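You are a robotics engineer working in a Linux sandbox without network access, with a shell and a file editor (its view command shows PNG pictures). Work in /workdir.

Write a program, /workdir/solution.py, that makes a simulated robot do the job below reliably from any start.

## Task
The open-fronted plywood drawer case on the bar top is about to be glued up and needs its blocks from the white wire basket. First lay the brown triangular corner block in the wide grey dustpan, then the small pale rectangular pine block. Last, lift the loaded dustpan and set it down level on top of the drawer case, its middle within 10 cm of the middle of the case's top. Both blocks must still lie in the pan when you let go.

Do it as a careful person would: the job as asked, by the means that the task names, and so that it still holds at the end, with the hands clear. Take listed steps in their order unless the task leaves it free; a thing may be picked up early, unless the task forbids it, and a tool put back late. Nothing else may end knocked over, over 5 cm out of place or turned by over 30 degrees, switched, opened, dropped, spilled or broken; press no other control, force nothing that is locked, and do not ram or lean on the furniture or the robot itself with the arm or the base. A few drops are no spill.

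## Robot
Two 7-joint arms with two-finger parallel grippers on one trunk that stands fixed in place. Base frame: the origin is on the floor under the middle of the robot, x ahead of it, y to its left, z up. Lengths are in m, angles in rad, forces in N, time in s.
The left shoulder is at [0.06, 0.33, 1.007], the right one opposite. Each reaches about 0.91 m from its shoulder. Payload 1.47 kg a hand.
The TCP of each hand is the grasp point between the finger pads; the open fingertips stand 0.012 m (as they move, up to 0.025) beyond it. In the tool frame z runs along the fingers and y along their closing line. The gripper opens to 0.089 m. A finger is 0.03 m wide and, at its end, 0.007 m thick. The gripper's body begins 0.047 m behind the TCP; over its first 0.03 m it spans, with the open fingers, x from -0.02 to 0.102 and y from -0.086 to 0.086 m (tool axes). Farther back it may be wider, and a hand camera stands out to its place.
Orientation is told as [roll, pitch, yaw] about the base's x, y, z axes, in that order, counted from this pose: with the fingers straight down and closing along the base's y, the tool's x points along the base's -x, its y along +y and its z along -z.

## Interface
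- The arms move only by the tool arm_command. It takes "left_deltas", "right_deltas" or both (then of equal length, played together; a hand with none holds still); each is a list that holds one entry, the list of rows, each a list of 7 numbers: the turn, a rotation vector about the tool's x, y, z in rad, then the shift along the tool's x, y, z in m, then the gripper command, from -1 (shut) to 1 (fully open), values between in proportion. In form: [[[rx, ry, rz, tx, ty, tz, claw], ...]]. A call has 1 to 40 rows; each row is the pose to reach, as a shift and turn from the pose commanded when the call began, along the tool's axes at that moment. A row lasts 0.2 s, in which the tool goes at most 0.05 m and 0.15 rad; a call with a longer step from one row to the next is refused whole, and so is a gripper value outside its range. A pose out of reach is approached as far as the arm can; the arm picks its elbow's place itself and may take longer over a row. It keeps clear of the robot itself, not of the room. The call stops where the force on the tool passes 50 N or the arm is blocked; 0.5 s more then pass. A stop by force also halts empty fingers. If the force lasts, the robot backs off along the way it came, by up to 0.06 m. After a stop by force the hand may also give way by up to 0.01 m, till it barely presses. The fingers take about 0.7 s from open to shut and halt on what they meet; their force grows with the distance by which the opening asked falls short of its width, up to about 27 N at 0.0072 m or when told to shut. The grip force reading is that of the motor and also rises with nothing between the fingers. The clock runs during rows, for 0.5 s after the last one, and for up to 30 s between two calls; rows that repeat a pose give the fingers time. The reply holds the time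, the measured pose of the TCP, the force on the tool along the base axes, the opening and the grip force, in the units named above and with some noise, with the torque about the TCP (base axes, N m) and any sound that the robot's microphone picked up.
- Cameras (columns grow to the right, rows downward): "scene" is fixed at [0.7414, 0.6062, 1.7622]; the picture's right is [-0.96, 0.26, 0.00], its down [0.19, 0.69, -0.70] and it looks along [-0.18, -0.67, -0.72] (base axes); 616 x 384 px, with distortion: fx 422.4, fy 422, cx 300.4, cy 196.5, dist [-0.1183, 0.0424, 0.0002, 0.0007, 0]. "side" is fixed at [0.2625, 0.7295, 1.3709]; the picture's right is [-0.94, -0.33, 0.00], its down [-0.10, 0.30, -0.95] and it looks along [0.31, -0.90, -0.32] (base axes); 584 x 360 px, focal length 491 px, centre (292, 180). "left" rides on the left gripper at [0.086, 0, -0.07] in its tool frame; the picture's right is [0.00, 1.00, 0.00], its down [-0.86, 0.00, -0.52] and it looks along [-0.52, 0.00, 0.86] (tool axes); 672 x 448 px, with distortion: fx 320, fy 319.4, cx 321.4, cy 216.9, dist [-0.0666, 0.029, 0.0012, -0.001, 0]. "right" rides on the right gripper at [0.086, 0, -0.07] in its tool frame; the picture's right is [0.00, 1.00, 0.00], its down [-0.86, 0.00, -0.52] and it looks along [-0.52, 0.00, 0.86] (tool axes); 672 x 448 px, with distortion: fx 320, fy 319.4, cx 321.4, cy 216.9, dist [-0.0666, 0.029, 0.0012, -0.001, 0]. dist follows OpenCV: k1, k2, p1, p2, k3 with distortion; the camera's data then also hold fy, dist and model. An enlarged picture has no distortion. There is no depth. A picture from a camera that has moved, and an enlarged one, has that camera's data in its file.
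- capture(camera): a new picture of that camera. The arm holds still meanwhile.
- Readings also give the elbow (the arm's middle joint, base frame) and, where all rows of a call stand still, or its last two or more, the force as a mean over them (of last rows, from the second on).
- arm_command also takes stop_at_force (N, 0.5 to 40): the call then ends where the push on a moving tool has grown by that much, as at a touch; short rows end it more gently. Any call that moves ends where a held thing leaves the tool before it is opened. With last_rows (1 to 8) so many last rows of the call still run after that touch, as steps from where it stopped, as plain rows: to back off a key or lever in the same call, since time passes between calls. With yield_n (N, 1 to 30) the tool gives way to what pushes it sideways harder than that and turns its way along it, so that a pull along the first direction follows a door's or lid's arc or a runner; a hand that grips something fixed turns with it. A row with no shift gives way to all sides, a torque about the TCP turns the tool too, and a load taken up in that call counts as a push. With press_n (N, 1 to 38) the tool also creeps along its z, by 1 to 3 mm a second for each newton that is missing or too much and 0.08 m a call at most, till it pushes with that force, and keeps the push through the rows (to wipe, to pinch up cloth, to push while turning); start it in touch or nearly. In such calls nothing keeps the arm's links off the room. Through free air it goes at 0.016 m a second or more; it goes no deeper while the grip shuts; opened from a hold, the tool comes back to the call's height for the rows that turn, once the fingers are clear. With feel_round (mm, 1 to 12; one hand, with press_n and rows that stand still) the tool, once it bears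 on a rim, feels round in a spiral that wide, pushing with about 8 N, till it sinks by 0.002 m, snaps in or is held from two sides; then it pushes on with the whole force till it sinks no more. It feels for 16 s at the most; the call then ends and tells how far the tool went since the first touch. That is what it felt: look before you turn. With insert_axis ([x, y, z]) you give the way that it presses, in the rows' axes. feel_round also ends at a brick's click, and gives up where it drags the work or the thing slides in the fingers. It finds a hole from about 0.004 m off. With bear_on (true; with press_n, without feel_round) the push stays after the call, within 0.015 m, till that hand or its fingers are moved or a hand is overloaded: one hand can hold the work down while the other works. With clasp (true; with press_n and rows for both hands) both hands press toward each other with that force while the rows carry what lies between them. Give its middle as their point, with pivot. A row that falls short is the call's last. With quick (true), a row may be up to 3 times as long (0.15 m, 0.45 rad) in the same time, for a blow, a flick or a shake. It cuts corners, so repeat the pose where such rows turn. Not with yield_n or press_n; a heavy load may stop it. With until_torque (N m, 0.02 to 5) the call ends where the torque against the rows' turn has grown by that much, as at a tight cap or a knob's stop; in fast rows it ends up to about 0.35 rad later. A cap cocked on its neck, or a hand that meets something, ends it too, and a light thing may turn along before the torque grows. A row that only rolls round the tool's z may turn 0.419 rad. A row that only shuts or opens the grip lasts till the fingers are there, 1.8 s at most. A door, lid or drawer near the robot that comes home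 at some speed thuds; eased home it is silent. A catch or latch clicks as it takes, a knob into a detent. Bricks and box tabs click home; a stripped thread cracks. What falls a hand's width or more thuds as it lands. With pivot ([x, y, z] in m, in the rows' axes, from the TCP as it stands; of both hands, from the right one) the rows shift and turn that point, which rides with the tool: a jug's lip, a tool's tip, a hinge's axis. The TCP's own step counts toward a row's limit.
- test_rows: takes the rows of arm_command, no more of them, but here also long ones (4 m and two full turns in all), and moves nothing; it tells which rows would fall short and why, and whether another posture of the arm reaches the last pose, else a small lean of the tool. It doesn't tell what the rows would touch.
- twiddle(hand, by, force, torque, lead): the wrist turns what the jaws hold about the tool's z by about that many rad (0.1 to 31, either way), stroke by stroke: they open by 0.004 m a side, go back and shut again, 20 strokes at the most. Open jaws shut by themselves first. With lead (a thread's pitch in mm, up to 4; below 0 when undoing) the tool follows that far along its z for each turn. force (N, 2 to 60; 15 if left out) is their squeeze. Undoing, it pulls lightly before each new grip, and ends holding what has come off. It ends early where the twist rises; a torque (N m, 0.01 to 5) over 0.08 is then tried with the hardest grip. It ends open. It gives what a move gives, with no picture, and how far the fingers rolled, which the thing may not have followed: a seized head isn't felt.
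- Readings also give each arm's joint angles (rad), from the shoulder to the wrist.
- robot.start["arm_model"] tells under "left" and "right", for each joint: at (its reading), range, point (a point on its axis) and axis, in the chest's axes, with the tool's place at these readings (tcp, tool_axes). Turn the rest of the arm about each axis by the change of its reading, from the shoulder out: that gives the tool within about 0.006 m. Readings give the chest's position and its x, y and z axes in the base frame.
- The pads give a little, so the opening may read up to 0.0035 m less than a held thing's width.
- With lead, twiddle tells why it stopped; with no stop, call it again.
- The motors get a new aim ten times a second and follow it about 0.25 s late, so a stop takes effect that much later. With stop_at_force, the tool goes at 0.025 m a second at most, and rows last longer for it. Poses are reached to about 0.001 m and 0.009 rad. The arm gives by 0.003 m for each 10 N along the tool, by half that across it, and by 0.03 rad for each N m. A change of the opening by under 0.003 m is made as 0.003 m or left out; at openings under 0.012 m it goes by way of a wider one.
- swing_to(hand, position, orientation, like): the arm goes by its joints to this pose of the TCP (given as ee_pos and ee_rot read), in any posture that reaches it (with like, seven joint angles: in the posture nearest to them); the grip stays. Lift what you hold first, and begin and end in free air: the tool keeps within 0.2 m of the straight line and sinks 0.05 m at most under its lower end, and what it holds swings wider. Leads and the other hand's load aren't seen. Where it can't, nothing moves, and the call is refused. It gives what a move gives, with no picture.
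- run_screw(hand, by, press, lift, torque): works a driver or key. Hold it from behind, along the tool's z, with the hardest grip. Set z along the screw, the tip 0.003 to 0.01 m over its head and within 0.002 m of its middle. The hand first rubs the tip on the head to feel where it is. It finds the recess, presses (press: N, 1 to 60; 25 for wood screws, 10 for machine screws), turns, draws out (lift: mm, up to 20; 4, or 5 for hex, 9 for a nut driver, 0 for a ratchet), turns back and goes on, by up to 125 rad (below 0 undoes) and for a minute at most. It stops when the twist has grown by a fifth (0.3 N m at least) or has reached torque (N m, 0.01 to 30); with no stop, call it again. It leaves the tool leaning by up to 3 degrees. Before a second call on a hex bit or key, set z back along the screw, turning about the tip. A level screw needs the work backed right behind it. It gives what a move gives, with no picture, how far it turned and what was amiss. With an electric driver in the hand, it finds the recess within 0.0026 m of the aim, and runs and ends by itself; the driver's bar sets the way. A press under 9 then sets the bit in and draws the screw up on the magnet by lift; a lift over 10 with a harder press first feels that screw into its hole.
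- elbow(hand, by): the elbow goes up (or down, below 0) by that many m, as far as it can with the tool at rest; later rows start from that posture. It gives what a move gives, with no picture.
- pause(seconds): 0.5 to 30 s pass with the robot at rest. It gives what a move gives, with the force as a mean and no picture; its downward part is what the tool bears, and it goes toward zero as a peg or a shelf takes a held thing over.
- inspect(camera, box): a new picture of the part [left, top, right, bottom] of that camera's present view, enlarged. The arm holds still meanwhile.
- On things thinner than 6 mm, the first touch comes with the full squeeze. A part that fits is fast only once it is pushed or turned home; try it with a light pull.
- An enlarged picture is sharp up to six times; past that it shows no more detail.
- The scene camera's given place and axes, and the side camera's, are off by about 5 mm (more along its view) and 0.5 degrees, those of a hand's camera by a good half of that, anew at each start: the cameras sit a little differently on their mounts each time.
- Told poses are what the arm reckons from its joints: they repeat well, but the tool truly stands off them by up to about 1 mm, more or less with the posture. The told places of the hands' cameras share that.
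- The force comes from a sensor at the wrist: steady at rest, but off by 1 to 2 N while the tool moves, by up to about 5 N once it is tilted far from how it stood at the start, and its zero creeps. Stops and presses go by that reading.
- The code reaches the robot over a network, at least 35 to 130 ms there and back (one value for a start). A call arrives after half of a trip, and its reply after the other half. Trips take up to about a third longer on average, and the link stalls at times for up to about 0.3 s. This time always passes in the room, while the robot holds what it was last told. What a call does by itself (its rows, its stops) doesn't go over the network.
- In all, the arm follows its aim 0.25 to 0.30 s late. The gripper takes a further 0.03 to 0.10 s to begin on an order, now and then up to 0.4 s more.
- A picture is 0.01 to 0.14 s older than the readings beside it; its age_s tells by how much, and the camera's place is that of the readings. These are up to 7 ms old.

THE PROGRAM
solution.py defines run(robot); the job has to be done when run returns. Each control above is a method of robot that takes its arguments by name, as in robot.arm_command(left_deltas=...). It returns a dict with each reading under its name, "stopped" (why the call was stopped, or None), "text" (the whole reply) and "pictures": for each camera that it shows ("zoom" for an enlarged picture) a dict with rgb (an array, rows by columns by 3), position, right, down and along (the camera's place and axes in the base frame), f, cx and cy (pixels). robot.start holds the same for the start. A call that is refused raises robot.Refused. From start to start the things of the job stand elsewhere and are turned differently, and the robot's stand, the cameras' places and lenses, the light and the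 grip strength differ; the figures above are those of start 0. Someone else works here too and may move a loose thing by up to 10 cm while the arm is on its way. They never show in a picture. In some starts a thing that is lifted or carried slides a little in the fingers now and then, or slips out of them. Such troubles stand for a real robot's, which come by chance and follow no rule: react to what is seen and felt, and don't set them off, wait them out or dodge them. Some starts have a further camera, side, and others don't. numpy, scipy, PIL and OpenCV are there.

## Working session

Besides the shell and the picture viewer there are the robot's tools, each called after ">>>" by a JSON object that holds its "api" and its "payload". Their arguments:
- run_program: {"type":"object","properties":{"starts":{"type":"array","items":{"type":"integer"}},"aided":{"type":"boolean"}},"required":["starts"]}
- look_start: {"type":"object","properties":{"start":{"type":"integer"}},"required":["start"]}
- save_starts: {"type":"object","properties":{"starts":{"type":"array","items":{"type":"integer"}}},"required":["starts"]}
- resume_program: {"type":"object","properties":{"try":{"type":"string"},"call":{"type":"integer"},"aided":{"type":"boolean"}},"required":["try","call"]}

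Start 0 reads:
t: 0.0
left_ee_pos: [0.3808, 0.0909, 1.1963]
left_ee_rot: [0.0, 0.0, 0.0]
left_contact_force: [0.0, 0.0, 0.0]
left_wrist_torque: [0.0, 0.0, 0.0]
left_finger_gap: 0.0887
left_gripper_force: 0.0
left_joint angles: [0.689, -0.173, -0.042, 1.562, -0.007, 1.752, -2.494]
left_elbow: [0.0621, 0.3311, 1.305]
right_ee_pos: [0.301, -0.25, 1.2667]
right_ee_rot: [0.0, 0.0, 0.0]
right_contact_force: [0.0, 0.0, 0.0]
right_wrist_torque: [0.0, 0.0, 0.0]
right_finger_gap: 0.0887
right_gripper_force: 0.0
right_joint angles: [1.311, -0.623, -0.454, 1.578, -0.304, 2.117, -2.37]
right_elbow: [0.0481, -0.464, 1.273]
chest position: [0.0, -0.0001, 1.0068]
chest axes: [[1.0, 0.0, 0.0], [0.0, 1.0, 0.0], [0.0, 0.0, 1.0]]
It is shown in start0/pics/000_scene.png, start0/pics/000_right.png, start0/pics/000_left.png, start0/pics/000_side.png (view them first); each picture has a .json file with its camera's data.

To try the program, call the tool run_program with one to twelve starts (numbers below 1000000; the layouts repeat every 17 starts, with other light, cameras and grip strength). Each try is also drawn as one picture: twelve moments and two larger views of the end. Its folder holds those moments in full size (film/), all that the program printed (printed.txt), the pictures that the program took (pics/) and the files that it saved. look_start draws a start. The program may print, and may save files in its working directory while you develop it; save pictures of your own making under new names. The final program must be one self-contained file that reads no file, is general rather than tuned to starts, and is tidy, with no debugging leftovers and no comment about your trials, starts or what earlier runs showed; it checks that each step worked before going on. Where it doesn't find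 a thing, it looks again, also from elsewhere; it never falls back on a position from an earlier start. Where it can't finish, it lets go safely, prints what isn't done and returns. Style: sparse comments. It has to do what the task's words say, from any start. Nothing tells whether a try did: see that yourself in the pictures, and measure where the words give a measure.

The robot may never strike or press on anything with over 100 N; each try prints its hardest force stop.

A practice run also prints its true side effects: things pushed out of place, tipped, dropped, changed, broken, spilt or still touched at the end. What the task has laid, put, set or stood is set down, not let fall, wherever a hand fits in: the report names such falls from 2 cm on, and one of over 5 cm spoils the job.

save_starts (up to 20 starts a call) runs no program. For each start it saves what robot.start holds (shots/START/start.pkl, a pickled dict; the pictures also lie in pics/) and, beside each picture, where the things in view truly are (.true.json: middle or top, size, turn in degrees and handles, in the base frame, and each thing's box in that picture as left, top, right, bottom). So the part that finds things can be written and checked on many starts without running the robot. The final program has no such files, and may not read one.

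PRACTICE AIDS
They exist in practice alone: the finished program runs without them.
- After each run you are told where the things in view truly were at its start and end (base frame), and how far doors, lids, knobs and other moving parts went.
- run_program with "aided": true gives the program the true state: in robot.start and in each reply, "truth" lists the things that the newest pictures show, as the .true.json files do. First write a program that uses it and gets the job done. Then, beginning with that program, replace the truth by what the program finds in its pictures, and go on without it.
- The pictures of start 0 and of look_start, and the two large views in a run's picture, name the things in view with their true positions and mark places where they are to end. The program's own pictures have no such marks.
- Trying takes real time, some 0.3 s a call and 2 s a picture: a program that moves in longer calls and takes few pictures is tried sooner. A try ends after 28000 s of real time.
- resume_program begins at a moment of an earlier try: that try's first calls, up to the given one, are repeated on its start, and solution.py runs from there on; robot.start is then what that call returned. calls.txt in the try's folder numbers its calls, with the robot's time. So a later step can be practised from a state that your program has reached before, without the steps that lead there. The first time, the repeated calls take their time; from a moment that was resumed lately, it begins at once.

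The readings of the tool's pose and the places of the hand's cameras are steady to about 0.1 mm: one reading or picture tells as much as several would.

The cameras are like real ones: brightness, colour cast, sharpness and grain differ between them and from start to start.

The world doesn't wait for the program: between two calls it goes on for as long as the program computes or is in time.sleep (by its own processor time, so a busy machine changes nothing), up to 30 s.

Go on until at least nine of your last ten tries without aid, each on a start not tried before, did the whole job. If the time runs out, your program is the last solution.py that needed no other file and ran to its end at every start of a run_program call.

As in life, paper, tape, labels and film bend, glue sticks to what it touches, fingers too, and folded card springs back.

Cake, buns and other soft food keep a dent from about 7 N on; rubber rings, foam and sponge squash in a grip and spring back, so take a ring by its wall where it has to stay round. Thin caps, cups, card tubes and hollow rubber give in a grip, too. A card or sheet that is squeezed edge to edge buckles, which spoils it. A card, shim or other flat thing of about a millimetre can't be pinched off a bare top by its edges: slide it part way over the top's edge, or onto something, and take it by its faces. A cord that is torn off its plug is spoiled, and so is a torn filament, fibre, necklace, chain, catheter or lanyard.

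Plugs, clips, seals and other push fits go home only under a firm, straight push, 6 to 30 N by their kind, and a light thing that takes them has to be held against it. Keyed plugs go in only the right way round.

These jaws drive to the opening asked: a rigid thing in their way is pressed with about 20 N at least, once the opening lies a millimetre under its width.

```bash
cd /workdir; ls -laR . | head -50; for f in start0/pics/*.json; do echo $f; cat $f; echo; done; nproc; free -g; python3 -c "import cv2, scipy, numpy, sys; print(cv2.__version__, scipy.__version__, numpy.__version__, sys.version)"
```

```text
.:
total 16
drwxr-xr-x  4 agent agent 4096 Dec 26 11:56 .
drwxr-xr-x 22 root  root  4096 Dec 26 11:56 ..
drwxr-xr-x  2 agent agent 4096 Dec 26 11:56 pics
drwxr-xr-x  3 agent agent 4096 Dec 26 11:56 start0

./pics:
total 8
drwxr-xr-x 2 agent agent 4096 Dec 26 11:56 .
drwxr-xr-x 4 agent agent 4096 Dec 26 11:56 ..

./start0:
total 12
drwxr-xr-x 3 agent agent 4096 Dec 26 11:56 .
drwxr-xr-x 4 agent agent 4096 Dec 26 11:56 ..
drwxr-xr-x 2 agent agent 4096 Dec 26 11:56 pics

./start0/pics:
total 1560
drwxr-xr-x 2 agent agent   4096 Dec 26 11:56 .
drwxr-xr-x 3 agent agent   4096 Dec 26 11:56 ..
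-rw-r--r-- 1 agent agent    271 Jan  1  1970 000_left.json
-rw-r--r-- 1 agent agent 429612 Jan  1  1970 000_left.png
-rw-r--r-- 1 agent agent    272 Jan  1  1970 000_right.json
-rw-r--r-- 1 agent agent 427795 Jan  1  1970 000_right.png
-rw-r--r-- 1 agent agent    276 Jan  1  1970 000_scene.json
-rw-r--r-- 1 agent agent 396370 Jan  1  1970 000_scene.png
-rw-r--r-- 1 agent agent    197 Jan  1  1970 000_side.json
-rw-r--r-- 1 agent agent 313832 Jan  1  1970 000_side.png
start0/pics/000_left.json
{"position": [0.2952, 0.0911, 1.266], "right": [-0.0004, 1.0, 0.0003], "down": [0.8556, 0.0001, 0.5176], "along": [0.5176, 0.0005, -0.8556], "f": 320.0, "cx": 321.4, "cy": 216.9, "fy": 319.4, "dist": [-0.0666, 0.029, 0.0012, -0.001, 0], "model": "radial", "age_s": 0.103}
start0/pics/000_right.json
{"position": [0.2139, -0.2489, 1.3367], "right": [-0.0015, 1.0, 0.0006], "down": [0.8558, 0.001, 0.5173], "along": [0.5173, 0.0014, -0.8558], "f": 320.0, "cx": 321.4, "cy": 216.9, "fy": 319.4, "dist": [-0.0666, 0.029, 0.0012, -0.001, 0], "model": "radial", "age_s": 0.101}
start0/pics/000_scene.json
{"position": [0.7414, 0.6062, 1.7622], "right": [-0.9644, 0.2646, 0.0], "down": [0.1901, 0.6931, -0.6953], "along": [-0.1839, -0.6705, -0.7187], "f": 422.4, "cx": 300.4, "cy": 196.5, "fy": 422.0, "dist": [-0.1183, 0.0424, 0.0002, 0.0007, 0], "model": "radial", "age_s": 0.095}
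start0/pics/000_side.json
{"position": [0.2625, 0.7295, 1.3709], "right": [-0.9442, -0.3295, 0.0], "down": [-0.104, 0.298, -0.9489], "along": [0.3127, -0.8959, -0.3157], "f": 491.4, "cx": 292.0, "cy": 180.0, "age_s": 0.087}
2
               total        used        free      shared  buff/cache   available
Mem:               3           0           3           0           0           3
Swap:              0           0           0
4.12.0 1.16.1 2.3.5 3.13.15 (main, Aug  5 2026, 12:25:43) [GCC 15.3.0]
```

View /workdir/start0/pics/000_scene.png

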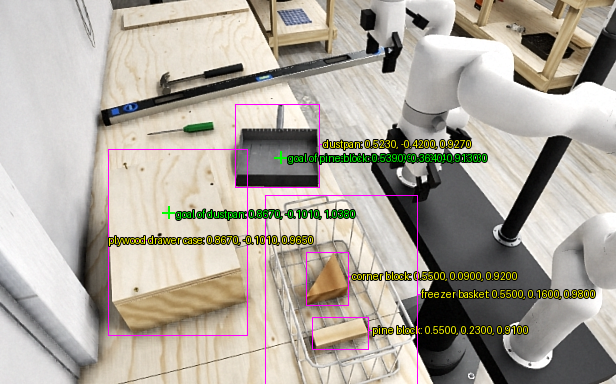

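View /workdir/start0/pics/000_side.png

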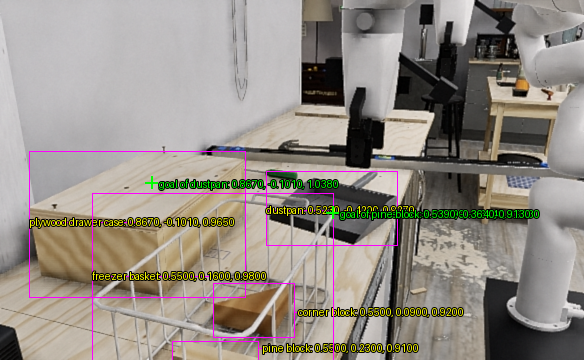

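View /workdir/start0/pics/000_left.png

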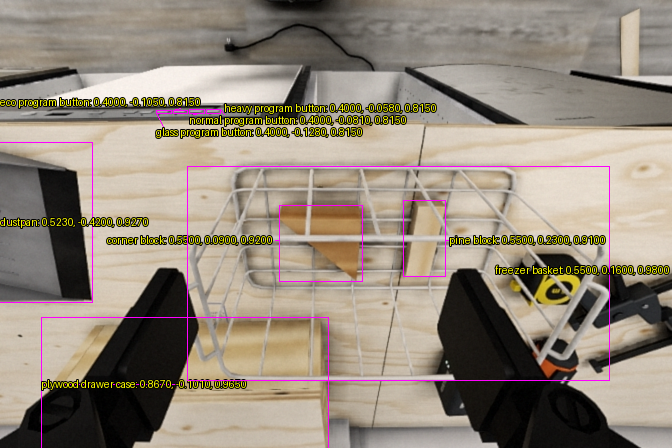

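View /workdir/start0/pics/000_right.png

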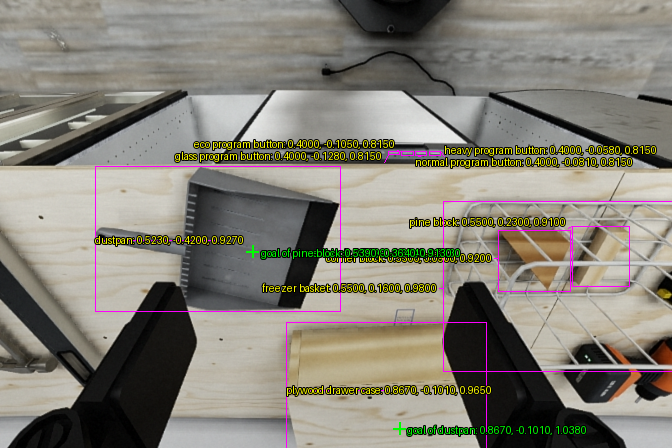

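>>> {"api": "save_starts", "payload": {"starts": [0,1,2,3,4,5,6,7,8,9,10,11,12,13,14,15,16]}}

```text
shots/0: start.pkl, pics/000_scene.true.json, pics/000_right.true.json, pics/000_left.true.json, pics/000_side.true.json
shots/1: start.pkl, pics/000_scene.true.json, pics/000_right.true.json, pics/000_left.true.json, pics/000_side.true.json
shots/2: start.pkl, pics/000_scene.true.json, pics/000_right.true.json, pics/000_left.true.json, pics/000_side.true.json
shots/3: start.pkl, pics/000_scene.true.json, pics/000_right.true.json, pics/000_left.true.json, pics/000_side.true.json
shots/4: start.pkl, pics/000_scene.true.json, pics/000_right.true.json, pics/000_left.true.json, pics/000_side.true.json
shots/5: start.pkl, pics/000_scene.true.json, pics/000_right.true.json, pics/000_left.true.json, pics/000_side.true.json
shots/6: start.pkl, pics/000_scene.true.json, pics/000_right.true.json, pics/000_left.true.json, pics/000_side.true.json
shots/7: start.pkl, pics/000_scene.true.json, pics/000_right.true.json, pics/000_left.true.json, pics/000_side.true.json
shots/8: start.pkl, pics/000_scene.true.json, pics/000_right.true.json, pics/000_left.true.json, pics/000_side.true.json
shots/9: start.pkl, pics/000_scene.true.json, pics/000_right.true.json, pics/000_left.true.json, pics/000_side.true.json
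shots/10: start.pkl, pics/000_scene.true.json, pics/000_right.true.json, pics/000_left.true.json, pics/000_side.true.json
start 11: the simulator could not run this start; take another
shots/12: start.pkl, pics/000_scene.true.json, pics/000_right.true.json, pics/000_left.true.json, pics/000_side.true.json
shots/13: start.pkl, pics/000_scene.true.json, pics/000_right.true.json, pics/000_left.true.json, pics/000_side.true.json
shots/14: start.pkl, pics/000_scene.true.json, pics/000_right.true.json, pics/000_left.true.json, pics/000_side.true.json
shots/15: start.pkl, pics/000_scene.true.json, pics/000_right.true.json, pics/000_left.true.json, pics/000_side.true.json
shots/16: start.pkl, pics/000_scene.true.json, pics/000_right.true.json, pics/000_left.true.json, pics/000_side.true.json
```

```bash
cd /workdir; ls shots/0 shots/0/pics; cat shots/0/pics/000_scene.true.json; echo; cat shots/0/pics/000_left.true.json; python3 -c "
import pickle
d=pickle.load(open('shots/0/start.pkl','rb'))
for k,v in d.items():
    if k=='pictures':
        for c,p in v.items(): print(c,{a:(b if a!='rgb' else b.shape) for a,b in p.items()})
    else: print(k,':',v)
"
```

```text
shots/0:
pics
start.pkl

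shots/0/pics:
000_left.json
000_left.png
000_left.true.json
000_right.json
000_right.png
000_right.true.json
000_scene.json
000_scene.png
000_scene.true.json
000_side.json
000_side.png
000_side.true.json
{"time_s": 0.0, "things": [{"name": "corner block", "centre": [0.55, 0.09, 0.92], "size": [0.1, 0.1, 0.038], "yaw": -90.0, "tilt": 0, "foot_top_z": [0.901, 0.939], "box": [306, 252, 348, 305]}, {"name": "dustpan", "centre": [0.523, -0.42, 0.927], "size": [0.343, 0.245, 0.064], "yaw": 74.0, "tilt": 0, "foot_top_z": [0.895, 0.959], "handles": [[0.489, -0.533, 0.944]], "box": [235, 104, 319, 187]}, {"name": "pine block", "centre": [0.55, 0.23, 0.91], "size": [0.115, 0.035, 0.019], "yaw": 0.0, "tilt": 0, "foot_top_z": [0.901, 0.92], "box": [312, 317, 368, 349]}, {"name": "plywood drawer case", "centre": [0.867, -0.101, 0.965], "size": [0.4, 0.26, 0.14], "yaw": 93.0, "tilt": 0, "foot_top_z": [0.895, 1.035], "box": [108, 149, 247, 335]}, {"name": "freezer basket", "centre": [0.55, 0.16, 0.98], "size": [0.206, 0.392, 0.17], "yaw": 0.0, "tilt": 0, "foot_top_z": [0.895, 1.065], "box": [265, 195, 417, 397]}, {"name": "heavy program button", "centre": [0.4, -0.058, 0.815], "handles": [[0.399, -0.058, 0.815]], "moves": "slides", "axis": [1.0, 0.0, 0.0], "now": -0.0, "shut_open": [0.0, 0.002]}, {"name": "normal program button", "centre": [0.4, -0.081, 0.815], "handles": [[0.399, -0.081, 0.815]], "moves": "slides", "axis": [1.0, 0.0, 0.0], "now": -0.0, "shut_open": [0.0, 0.002]}, {"name": "eco program button", "centre": [0.4, -0.105, 0.815], "handles": [[0.399, -0.105, 0.815]], "moves": "slides", "axis": [1.0, 0.0, 0.0], "now": -0.0, "shut_open": [0.0, 0.002]}, {"name": "glass program button", "centre": [0.4, -0.128, 0.815], "handles": [[0.399, -0.128, 0.815]], "moves": "slides", "axis":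 [1.0, 0.0, 0.0], "now": -0.0, "shut_open": [0.0, 0.002]}]}
{"time_s": 0.0, "things": [{"name": "corner block", "centre": [0.55, 0.09, 0.92], "size": [0.1, 0.1, 0.038], "yaw": -90.0, "tilt": 0, "foot_top_z": [0.901, 0.939], "box": [279, 205, 362, 281]}, {"name": "dustpan", "centre": [0.523, -0.42, 0.927], "size": [0.343, 0.245, 0.064], "yaw": 74.0, "tilt": 0, "foot_top_z": [0.895, 0.959], "handles": [[0.489, -0.533, 0.944]], "box": [-35, 142, 92, 302]}, {"name": "pine block", "centre": [0.55, 0.23, 0.91], "size": [0.115, 0.035, 0.019], "yaw": 0.0, "tilt": 0, "foot_top_z": [0.901, 0.92], "box": [403, 200, 445, 276]}, {"name": "plywood drawer case", "centre": [0.867, -0.101, 0.965], "size": [0.4, 0.26, 0.14], "yaw": 93.0, "tilt": 0, "foot_top_z": [0.895, 1.035], "box": [41, 317, 328, 455]}, {"name": "freezer basket", "centre": [0.55, 0.16, 0.98], "size": [0.206, 0.392, 0.17], "yaw": 0.0, "tilt": 0, "foot_top_z": [0.895, 1.065], "box": [187, 166, 609, 380]}, {"name": "heavy program button", "centre": [0.4, -0.058, 0.815], "handles": [[0.399, -0.058, 0.815]], "moves": "slides", "axis": [1.0, 0.0, 0.0], "now": -0.0, "shut_open": [0.0, 0.002], "box": [206, 109, 220, 113]}, {"name": "normal program button", "centre": [0.4, -0.081, 0.815], "handles": [[0.399, -0.081, 0.815]], "moves": "slides", "axis": [1.0, 0.0, 0.0], "now": -0.0, "shut_open": [0.0, 0.002], "box": [189, 109, 204, 113]}, {"name": "eco program button", "centre": [0.4, -0.105, 0.815], "handles": [[0.399, -0.105, 0.815]], "moves": "slides", "axis": [1.0, 0.0, 0.0], "now": -0.0, "shut_open": [0.0, 0.002], "box": [173, 110, 187, 113]}, {"name": "glass program button", "centre": [0.4, -0.128, 0.815], "handles": [[0.399, -0.128, 0.815]], "moves": "slides", "axis": [1.0, 0.0, 0.0], "now": -0.0, "shut_open": [0.0, 0.002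], "box": [156, 110, 171, 113]}]}stopped : None
text : t: 0.0
left_ee_pos: [0.3808, 0.0909, 1.1963]
left_ee_rot: [0.0, 0.0, 0.0]
left_contact_force: [0.0, 0.0, 0.0]
left_wrist_torque: [0.0, 0.0, 0.0]
left_finger_gap: 0.0887
left_gripper_force: 0.0
left_joint angles: [0.689, -0.173, -0.042, 1.562, -0.007, 1.752, -2.494]
left_elbow: [0.0621, 0.3311, 1.305]
right_ee_pos: [0.301, -0.25, 1.2667]
right_ee_rot: [0.0, 0.0, 0.0]
right_contact_force: [0.0, 0.0, 0.0]
right_wrist_torque: [0.0, 0.0, 0.0]
right_finger_gap: 0.0887
right_gripper_force: 0.0
right_joint angles: [1.311, -0.623, -0.454, 1.578, -0.304, 2.117, -2.37]
right_elbow: [0.0481, -0.464, 1.273]
chest position: [0.0, -0.0001, 1.0068]
chest axes: [[1.0, 0.0, 0.0], [0.0, 1.0, 0.0], [0.0, 0.0, 1.0]]
t : 0.0
left_ee_pos : [0.3808, 0.0909, 1.1963]
left_ee_rot : [0.0, 0.0, 0.0]
left_contact_force : [0.0, 0.0, 0.0]
left_wrist_torque : [0.0, 0.0, 0.0]
left_finger_gap : 0.0887
left_gripper_force : 0.0
left_joint angles : [0.689, -0.173, -0.042, 1.562, -0.007, 1.752, -2.494]
left_elbow : [0.0621, 0.3311, 1.305]
right_ee_pos : [0.301, -0.25, 1.2667]
right_ee_rot : [0.0, 0.0, 0.0]
right_contact_force : [0.0, 0.0, 0.0]
right_wrist_torque : [0.0, 0.0, 0.0]
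right_finger_gap : 0.0887
right_gripper_force : 0.0
right_joint angles : [1.311, -0.623, -0.454, 1.578, -0.304, 2.117, -2.37]
right_elbow : [0.0481, -0.464, 1.273]
chest position : [0.0, -0.0001, 1.0068]
chest axes : [[1.0, 0.0, 0.0], [0.0, 1.0, 0.0], [0.0, 0.0, 1.0]]
scene {'position': array([0.7414, 0.6062, 1.7622]), 'right': array([-0.9644,  0.2646,  0.    ]), 'down': array([ 0.1901,  0.6931, -0.6953]), 'along': array([-0.1839, -0.6705, -0.7187]), 'f': 422.4, 'cx': 300.4, 'cy': 196.5, 'fy': 422.0, 'dist': array([-0.1183,  0.0424,  0.0002,  0.0007,  0.    ]), 'model': 'radial', 'age_s': 0.095, 'rgb': (384, 616, 3)}
right {'position': array([ 0.2139, -0.2489,  1.3367]), 'right': array([-1.5e-03,  1.0e+00,  6.0e-04]), 'down': array([0.8558, 0.001 , 0.5173]), 'along': array([ 0.5173,  0.0014, -0.8558]), 'f': 320.0, 'cx': 321.4, 'cy': 216.9, 'fy': 319.4, 'dist': array([-0.0666,  0.029 ,  0.0012, -0.001 ,  0.    ]), 'model': 'radial', 'age_s': 0.101, 'rgb': (448, 672, 3)}
left {'position': array([0.2952, 0.0911, 1.266 ]), 'right': array([-4.e-04,  1.e+00,  3.e-04]), 'down': array([8.556e-01, 1.000e-04, 5.176e-01]), 'along': array([ 5.176e-01,  5.000e-04, -8.556e-01]), 'f': 320.0, 'cx': 321.4, 'cy': 216.9, 'fy': 319.4, 'dist': array([-0.0666,  0.029 ,  0.0012, -0.001 ,  0.    ]), 'model': 'radial', 'age_s': 0.103, 'rgb': (448, 672, 3)}
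side {'position': array([0.2625, 0.7295, 1.3709]), 'right': array([-0.9442, -0.3295,  0.    ]), 'down': array([-0.104 ,  0.298 , -0.9489]), 'along': array([ 0.3127, -0.8959, -0.3157]), 'f': 491.4, 'cx': 292.0, 'cy': 180.0, 'age_s': 0.087, 'rgb': (360, 584, 3)}
arm_model : {'left': {'at': [0.68975, -0.17296, -0.04154, 1.56137, -0.00733, 1.75283, -2.4946], 'range': [[-3.05433, 3.05433], [-2.02458, 2.05949], [-3.05433, 3.05433], [-0.05236, 3.15905], [-3.05433, 3.05433], [-1.65806, 3.10669], [-3.05433, 3.05433]], 'point': [[0.06, 0.33, 0.0], [0.06, 0.33, 0.0], [0.0211, 0.3621, 0.2886], [0.0624, 0.3309, 0.2977], [0.3202, 0.1367, 0.436], [0.3202, 0.1367, 0.436], [0.3808, 0.0908, 0.339]], 'axis': [[0.0, 0.0, -1.0], [0.6363, 0.7714, 0.0], [0.1328, -0.1095, -0.9851], [0.6042, 0.7968, -0.0072], [-0.7844, 0.5931, -0.1813], [0.6031, 0.7976, 0.0], [-0.0003, 0.0001, 1.0]], 'slides': [False, False, False, False, False, False, False], 'tcp': [0.3808, 0.0908, 0.1892], 'tool_axes': [[-1.0, 0.0004, -0.0003], [0.0004, 1.0, -0.0001], [0.0003, -0.0001, -1.0]]}, 'right': {'at': [1.31127, -0.62291, -0.45379, 1.57708, -0.30404, 2.11656, -2.36963], 'range': [[-3.05433, 3.05433], [-2.02458, 2.05949], [-3.05433, 3.05433], [-0.05236, 3.15905], [-3.05433, 3.05433], [-1.65806, 3.10669], [-3.05433, 3.05433]], 'point': [[0.06, -0.33, 0.0], [0.06, -0.33, 0.0], [0.0161, -0.4952, 0.238], [0.0482, -0.4641, 0.2655], [0.2465, -0.3031, 0.5065], [0.2465, -0.3031, 0.5065], [0.301, -0.2501, 0.4095]], 'axis': [[0.0, 0.0, 1.0], [-0.9665, 0.2567, 0.0], [-0.1497, -0.5638, 0.8122], [-0.7773, 0.5748, 0.2557], [0.612, 0.5966, 0.5192], [-0.698, 0.7161, -0.0001], [0.0002, 0.0, -1.0]], 'slides': [False, False, False, False, False, False, False], 'tcp': [0.301, -0.2501, 0.2597], 'tool_axes': [[-1.0, -0.0006, -0.0002], [-0.0006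, 1.0, 0.0], [0.0002, 0.0, -1.0]]}}
```

```bash
cd /workdir; mkdir -p dev; cat > dev/summ.py <<'E'
import pickle, json, glob, os, sys, numpy as np, cv2
ss=sorted(int(s) for s in os.listdir('shots'))
if len(sys.argv)>1: ss=[int(a) for a in sys.argv[1:]]
for s in ss:
    d=pickle.load(open(f'shots/{s}/start.pkl','rb'))
    th={}
    for f in glob.glob(f'shots/{s}/pics/*.true.json'):
        for t in json.load(open(f))['things']: th[t['name']]=t
    print('==',s,'L',d['left_ee_pos'],d['left_ee_rot'],'R',d['right_ee_pos'],d['right_ee_rot'],'chest',d['chest position'],list(d['pictures']), 'scene',d['pictures']['scene']['position'])
    for n,t in sorted(th.items()):
        if 'button' in n: continue
        print('   ',n,t['centre'],t.get('size'),t.get('yaw'),t.get('tilt'),t.get('foot_top_z'),t.get('handles'))
E
python3 dev/summ.py
```

```text
== 0 L [0.3808, 0.0909, 1.1963] [0.0, 0.0, 0.0] R [0.301, -0.25, 1.2667] [0.0, 0.0, 0.0] chest [0.0, -0.0001, 1.0068] ['scene', 'right', 'left', 'side'] scene [0.7414 0.6062 1.7622]
    corner block [0.55, 0.09, 0.92] [0.1, 0.1, 0.038] -90.0 0 [0.901, 0.939] None
    dustpan [0.523, -0.42, 0.927] [0.343, 0.245, 0.064] 74.0 0 [0.895, 0.959] [[0.489, -0.533, 0.944]]
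    freezer basket [0.55, 0.16, 0.98] [0.206, 0.392, 0.17] 0.0 0 [0.895, 1.065] None
    pine block [0.55, 0.23, 0.91] [0.115, 0.035, 0.019] 0.0 0 [0.901, 0.92] None
    plywood drawer case [0.867, -0.101, 0.965] [0.4, 0.26, 0.14] 93.0 0 [0.895, 1.035] None
== 1 L [0.3868, -0.0558, 1.2464] [0.0, 0.002, 0.0] R [0.2633, -0.2903, 1.2454] [-0.002, 0.0, 0.0] chest [0.0, -0.0001, 1.0072] ['scene', 'right', 'left', 'side'] scene [0.4218 0.6105 1.719 ]
    corner block [0.4, -0.06, 0.92] [0.1, 0.1, 0.038] -90.0 0 [0.901, 0.939] None
    dustpan [0.417, -0.456, 0.927] [0.343, 0.245, 0.064] -80.0 0 [0.895, 0.959] [[0.395, -0.339, 0.944]]
    freezer basket [0.4, 0.01, 0.98] [0.206, 0.392, 0.17] 0.0 0 [0.895, 1.065] None
    pine block [0.4, 0.08, 0.91] [0.115, 0.035, 0.019] 0.0 0 [0.901, 0.92] None
    plywood drawer case [0.815, -0.454, 0.965] [0.4, 0.26, 0.14] -93.0 0 [0.895, 1.035] None
    tape hook [0.433, 0.238, 0.917] None None None None [[0.43, 0.238, 0.917]]
    tape measure lock [0.48, 0.234, 0.917] None None None None [[0.48, 0.233, 0.917]]
== 2 L [0.3363, 0.2009, 1.2412] [0.0, 0.0, 0.0] R [0.327, -0.3302, 1.2415] [0.0, -0.002, 0.0] chest [-0.0, -0.0002, 1.0069] ['scene', 'right', 'left', 'side'] scene [0.8746 0.8956 2.0824]
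    corner block [0.49, 0.189, 0.92] [0.1, 0.1, 0.038] -91.0 0 [0.901, 0.939] None
    dustpan [0.503, -0.13, 0.927] [0.343, 0.245, 0.064] 94.0 0 [0.895, 0.959] [[0.51, -0.248, 0.944]]
    freezer basket [0.485, 0.26, 0.98] [0.206, 0.392, 0.17] 0.0 0 [0.895, 1.065] None
    pine block [0.484, 0.33, 0.91] [0.115, 0.035, 0.019] 0.0 0 [0.901, 0.92] None
    plywood drawer case [0.86, -0.108, 0.965] [0.4, 0.26, 0.14] 76.0 0 [0.895, 1.035] None
== 3 L [0.3156, 0.3388, 1.2381] [0.0, 0.0, 0.0] R [0.3902, -0.0318, 1.1961] [0.0, 0.0, 0.0] chest [-0.0001, 0.0, 1.007] ['scene', 'right', 'left', 'side'] scene [0.3149 0.98   1.7473]
    corner block [0.45, 0.49, 0.92] [0.1, 0.1, 0.038] -90.0 0 [0.901, 0.939] None
    cross head screwdriver [0.72, -0.193, 0.908] [0.22, 0.026, 0.026] -4.0 0 [0.895, 0.92] None
    dustpan [0.453, 0.087, 0.927] [0.343, 0.245, 0.064] -70.0 0 [0.895, 0.959] [[0.412, 0.199, 0.944]]
    freezer basket [0.45, 0.56, 0.98] [0.206, 0.392, 0.17] 0.0 0 [0.895, 1.065] None
    pine block [0.45, 0.63, 0.91] [0.115, 0.035, 0.019] 0.0 0 [0.901, 0.92] None
    plywood drawer case [0.828, 0.095, 0.965] [0.4, 0.26, 0.14] 92.0 0 [0.895, 1.035] None
== 4 L [0.28, 0.2732, 1.2925] [0.0, 0.0, 0.0] R [0.3203, 0.0063, 1.1961] [0.0, 0.0, 0.0] chest [-0.0003, -0.0, 1.0071] ['scene', 'right', 'left', 'side'] scene [0.6067 0.8676 1.9087]
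    corner block [0.45, 0.49, 0.92] [0.1, 0.1, 0.038] -90.0 0 [0.901, 0.939] None
    dustpan [0.426, 0.069, 0.927] [0.343, 0.245, 0.064] -2.0 0 [0.895, 0.959] [[0.308, 0.074, 0.944]]
    pine block [0.45, 0.63, 0.91] [0.115, 0.035, 0.019] 0.0 0 [0.901, 0.92] None
    plywood drawer case [0.825, 0.171, 0.965] [0.4, 0.26, 0.14] 94.0 0 [0.895, 1.035] None
== 5 L [0.2953, 0.1251, 1.2854] [-0.002, -0.001, 0.002] R [0.3268, -0.331, 1.2293] [0.0, 0.0, -0.004] chest [0.0001, 0.0, 1.0071] ['scene', 'right', 'left', 'side'] scene [ 0.8062 -0.4811  1.8995]
    corner block [0.489, 0.234, 0.92] [0.1, 0.1, 0.038] -93.0 0 [0.901, 0.939] None
    dustpan [0.507, -0.092, 0.927] [0.343, 0.245, 0.064] -83.0 0 [0.895, 0.959] [[0.492, 0.026, 0.944]]
    freezer basket [0.489, 0.303, 0.98] [0.206, 0.392, 0.17] -3.0 0 [0.895, 1.065] None
    pine block [0.494, 0.373, 0.91] [0.115, 0.035, 0.019] -3.0 0 [0.901, 0.92] None
    plywood drawer case [0.861, -0.077, 0.965] [0.4, 0.26, 0.14] -92.0 0 [0.895, 1.035] None
== 6 L [0.3092, 0.0846, 1.2834] [0.0, 0.0, 0.001] R [0.3269, -0.3303, 1.2295] [0.0, 0.0, 0.0] chest [0.0001, 0.0, 1.0069] ['scene', 'right', 'left', 'side'] scene [0.3132 0.7481 1.6152]
    corner block [0.497, 0.141, 0.92] [0.1, 0.1, 0.038] -88.0 0 [0.901, 0.939] None
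    dustpan [0.48, -0.192, 0.927] [0.343, 0.245, 0.064] 100.0 0 [0.895, 0.959] [[0.502, -0.309, 0.944]]
    freezer basket [0.492, 0.211, 0.98] [0.206, 0.392, 0.17] 2.0 0 [0.895, 1.065] None
    pine block [0.49, 0.281, 0.91] [0.115, 0.035, 0.019] 2.0 0 [0.901, 0.92] None
    plywood drawer case [0.875, -0.197, 0.965] [0.4, 0.26, 0.14] -96.0 0 [0.895, 1.035] None
== 7 L [0.3593, 0.156, 1.226] [0.0, 0.0, 0.002] R [0.434, -0.3295, 1.2271] [0.003, -0.002, -0.001] chest [0.0001, -0.0, 1.007] ['scene', 'right', 'left', 'side'] scene [0.3217 0.7648 1.6013]
    corner block [0.492, 0.188, 0.92] [0.1, 0.1, 0.038] -91.0 0 [0.901, 0.939] None
    dustpan [0.473, -0.267, 0.927] [0.343, 0.245, 0.064] 77.0 0 [0.895, 0.959] [[0.447, -0.383, 0.944]]
    freezer basket [0.487, 0.258, 0.98] [0.206, 0.392, 0.17] 1.0 0 [0.895, 1.065] None
    pine block [0.486, 0.328, 0.91] [0.115, 0.035, 0.019] 1.0 0 [0.901, 0.92] None
    plywood drawer case [0.841, -0.181, 0.965] [0.4, 0.26, 0.14] 69.0 0 [0.895, 1.035] None
== 8 L [0.3608, 0.1511, 1.2336] [-0.002, -0.004, -0.002] R [0.4338, -0.33, 1.2295] [-0.002, 0.0, -0.004] chest [-0.0001, -0.0001, 1.0071] ['scene', 'right', 'left', 'side'] scene [0.886  0.7944 2.1076]
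    corner block [0.493, 0.188, 0.92] [0.1, 0.1, 0.038] -91.0 0 [0.901, 0.939] None
    dustpan [0.52, -0.278, 0.927] [0.343, 0.245, 0.064] 90.0 0 [0.895, 0.959] [[0.52, -0.396, 0.944]]
    freezer basket [0.488, 0.258, 0.98] [0.206, 0.392, 0.17] 1.0 0 [0.895, 1.065] None
    pine block [0.486, 0.328, 0.91] [0.115, 0.035, 0.019] 1.0 0 [0.901, 0.92] None
    plywood drawer case [0.853, -0.067, 0.965] [0.4, 0.26, 0.14] 87.0 0 [0.895, 1.035] None
== 9 L [0.3038, 0.1025, 1.2789] [0.0, 0.0, 0.0] R [0.2717, -0.1693, 1.293] [-0.004, 0.002, 0.0] chest [0.0001, -0.0001, 1.007] ['scene', 'right', 'left', 'side'] scene [0.9313 0.9319 1.9629]
    corner block [0.55, 0.14, 0.92] [0.1, 0.1, 0.038] -90.0 0 [0.901, 0.939] None
    dustpan [0.55, -0.211, 0.927] [0.343, 0.245, 0.064] -174.0 0 [0.895, 0.959] [[0.667, -0.198, 0.944]]
    freezer basket [0.55, 0.21, 0.98] [0.206, 0.392, 0.17] 0.0 0 [0.895, 1.065] None
    pine block [0.55, 0.28, 0.91] [0.115, 0.035, 0.019] 0.0 0 [0.901, 0.92] None
    plywood drawer case [0.885, -0.18, 0.965] [0.4, 0.26, 0.14] -88.0 0 [0.895, 1.035] None
== 10 L [0.3864, 0.0611, 1.2194] [0.0, 0.0, -0.002] R [0.2507, -0.1997, 1.323] [0.0, 0.0, 0.0] chest [-0.0, -0.0, 1.0069] ['scene', 'right', 'left', 'side'] scene [0.776  0.8761 2.0005]
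    corner block [0.55, 0.09, 0.92] [0.1, 0.1, 0.038] -90.0 0 [0.901, 0.939] None
    dustpan [0.57, -0.378, 0.927] [0.343, 0.245, 0.064] 90.0 0 [0.895, 0.959] [[0.57, -0.497, 0.944]]
    freezer basket [0.55, 0.16, 0.98] [0.206, 0.392, 0.17] 0.0 0 [0.895, 1.065] None
    pine block [0.55, 0.23, 0.91] [0.115, 0.035, 0.019] 0.0 0 [0.901, 0.92] None
    plywood drawer case [0.903, -0.253, 0.965] [0.4, 0.26, 0.14] -102.0 0 [0.895, 1.035] None
== 12 L [0.2021, 0.2488, 1.3223] [0.0, 0.001, 0.0] R [0.3203, -0.0011, 1.196] [0.0, 0.0, 0.0] chest [-0.0001, -0.0, 1.0071] ['scene', 'right', 'left', 'side'] scene [0.7979 0.8829 1.8646]
    corner block [0.45, 0.49, 0.92] [0.1, 0.1, 0.038] -90.0 0 [0.901, 0.939] None
    dustpan [0.434, -0.012, 0.927] [0.343, 0.245, 0.064] 7.0 0 [0.895, 0.959] [[0.316, -0.027, 0.944]]
    pine block [0.45, 0.63, 0.91] [0.115, 0.035, 0.019] 0.0 0 [0.901, 0.92] None
    plywood drawer case [0.835, 0.243, 0.965] [0.4, 0.26, 0.14] 94.0 0 [0.895, 1.035] None
== 13 L [0.3052, 0.0967, 1.2518] [0.0, 0.0, 0.0] R [0.2779, -0.1599, 1.3162] [-0.002, 0.0, -0.002] chest [0.0002, 0.0001, 1.007] ['scene', 'right', 'left', 'side'] scene [0.7175 0.6387 1.8142]
    corner block [0.55, 0.14, 0.92] [0.1, 0.1, 0.038] -90.0 0 [0.901, 0.939] None
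    dustpan [0.498, -0.305, 0.927] [0.343, 0.245, 0.064] 94.0 0 [0.895, 0.959] [[0.506, -0.423, 0.944]]
    freezer basket [0.55, 0.21, 0.98] [0.206, 0.392, 0.17] 0.0 0 [0.895, 1.065] None
    pine block [0.55, 0.28, 0.91] [0.115, 0.035, 0.019] 0.0 0 [0.901, 0.92] None
    plywood drawer case [0.896, -0.217, 0.965] [0.4, 0.26, 0.14] -108.0 0 [0.895, 1.035] None
== 14 L [0.3758, 0.1099, 1.2229] [0.0, 0.0, -0.002] R [0.3239, -0.2198, 1.2393] [0.0, -0.002, 0.001] chest [0.0001, 0.0001, 1.0071] ['scene', 'right', 'left', 'side'] scene [0.8611 0.6384 1.8004]
    corner block [0.55, 0.19, 0.92] [0.1, 0.1, 0.038] -90.0 0 [0.901, 0.939] None
    dustpan [0.533, -0.248, 0.927] [0.343, 0.245, 0.064] -65.0 0 [0.895, 0.959] [[0.482, -0.141, 0.944]]
    freezer basket [0.55, 0.26, 0.98] [0.206, 0.392, 0.17] 0.0 0 [0.895, 1.065] None
    pine block [0.55, 0.33, 0.91] [0.115, 0.035, 0.019] 0.0 0 [0.901, 0.92] None
    plywood drawer case [0.888, -0.223, 0.965] [0.4, 0.26, 0.14] 95.0 0 [0.895, 1.035] None
== 15 L [0.3161, -0.054, 1.1962] [0.0, 0.0, 0.0] R [0.2665, -0.2872, 1.289] [0.0, 0.0, 0.0] chest [-0.0, -0.0002, 1.0071] ['scene', 'right', 'left', 'side'] scene [ 0.8021 -0.8205  1.88  ]
    corner block [0.4, -0.06, 0.92] [0.1, 0.1, 0.038] -90.0 0 [0.901, 0.939] None
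    dustpan [0.412, -0.47, 0.927] [0.343, 0.245, 0.064] 7.0 0 [0.895, 0.959] [[0.295, -0.485, 0.944]]
    freezer basket [0.4, 0.01, 0.98] [0.206, 0.392, 0.17] 0.0 0 [0.895, 1.065] None
    pine block [0.4, 0.08, 0.91] [0.115, 0.035, 0.019] 0.0 0 [0.901, 0.92] None
    plywood drawer case [0.798, -0.34, 0.965] [0.4, 0.26, 0.14] -98.0 0 [0.895, 1.035] None
    tape hook [0.433, 0.238, 0.917] None None None None [[0.43, 0.238, 0.917]]
    tape measure lock [0.48, 0.234, 0.917] None None None None [[0.48, 0.233, 0.917]]
== 16 L [0.3669, 0.1394, 1.227] [0.0, 0.0, 0.002] R [0.3265, -0.3297, 1.2295] [0.0, 0.0, 0.0] chest [0.0002, -0.0001, 1.0072] ['scene', 'right', 'left', 'side'] scene [0.827  0.8419 2.0937]
    corner block [0.497, 0.186, 0.92] [0.1, 0.1, 0.038] -90.0 0 [0.901, 0.939] None
    dustpan [0.453, -0.199, 0.927] [0.343, 0.245, 0.064] -100.0 0 [0.895, 0.959] [[0.474, -0.082, 0.944]]
    freezer basket [0.491, 0.257, 0.98] [0.206, 0.392, 0.17] 1.0 0 [0.895, 1.065] None
    pine block [0.489, 0.327, 0.91] [0.115, 0.035, 0.019] 1.0 0 [0.901, 0.92] None
    plywood drawer case [0.821, -0.163, 0.965] [0.4, 0.26, 0.14] -87.0 0 [0.895, 1.035] None
    started screw [0.73, 0.023, 1.051] None None None None None
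```

```bash
cd /workdir; cat > dev/mont.py <<'E'
import pickle, os, sys, numpy as np, cv2
def mont(ims, cols, w, h, labels=None):
    rows=(len(ims)+cols-1)//cols
    M=np.zeros((rows*h,cols*w,3),np.uint8)
    for i,im in enumerate(ims):
        s=min(w/im.shape[1],h/im.shape[0])
        im=cv2.resize(im,(int(im.shape[1]*s),int(im.shape[0]*s)),interpolation=cv2.INTER_AREA if s<1 else cv2.INTER_CUBIC)
        im=im.copy()
        if labels: cv2.putText(im,str(labels[i]),(4,18),0,0.6,(0,0,255),2)
        M[i//cols*h:i//cols*h+im.shape[0],i%cols*w:i%cols*w+im.shape[1]]=im
    return M
if __name__=='__main__':
    cam=sys.argv[1]; out=sys.argv[2]; ss=[int(a) for a in sys.argv[3:]]
    ims=[]
    for s in ss:
        d=pickle.load(open(f'shots/{s}/start.pkl','rb'))
        ims.append(d['pictures'][cam]['rgb'][:,:,::-1] if cam in d['pictures'] else np.zeros((10,10,3),np.uint8))
    cv2.imwrite(out,mont(ims,3,640,420,ss))
E
python3 dev/mont.py scene dev/m1.png 0 1 2 3 4 5 6 7 8; python3 dev/mont.py scene dev/m2.png 9 10 12 13 14 15 16
```

```text
(no output)
```

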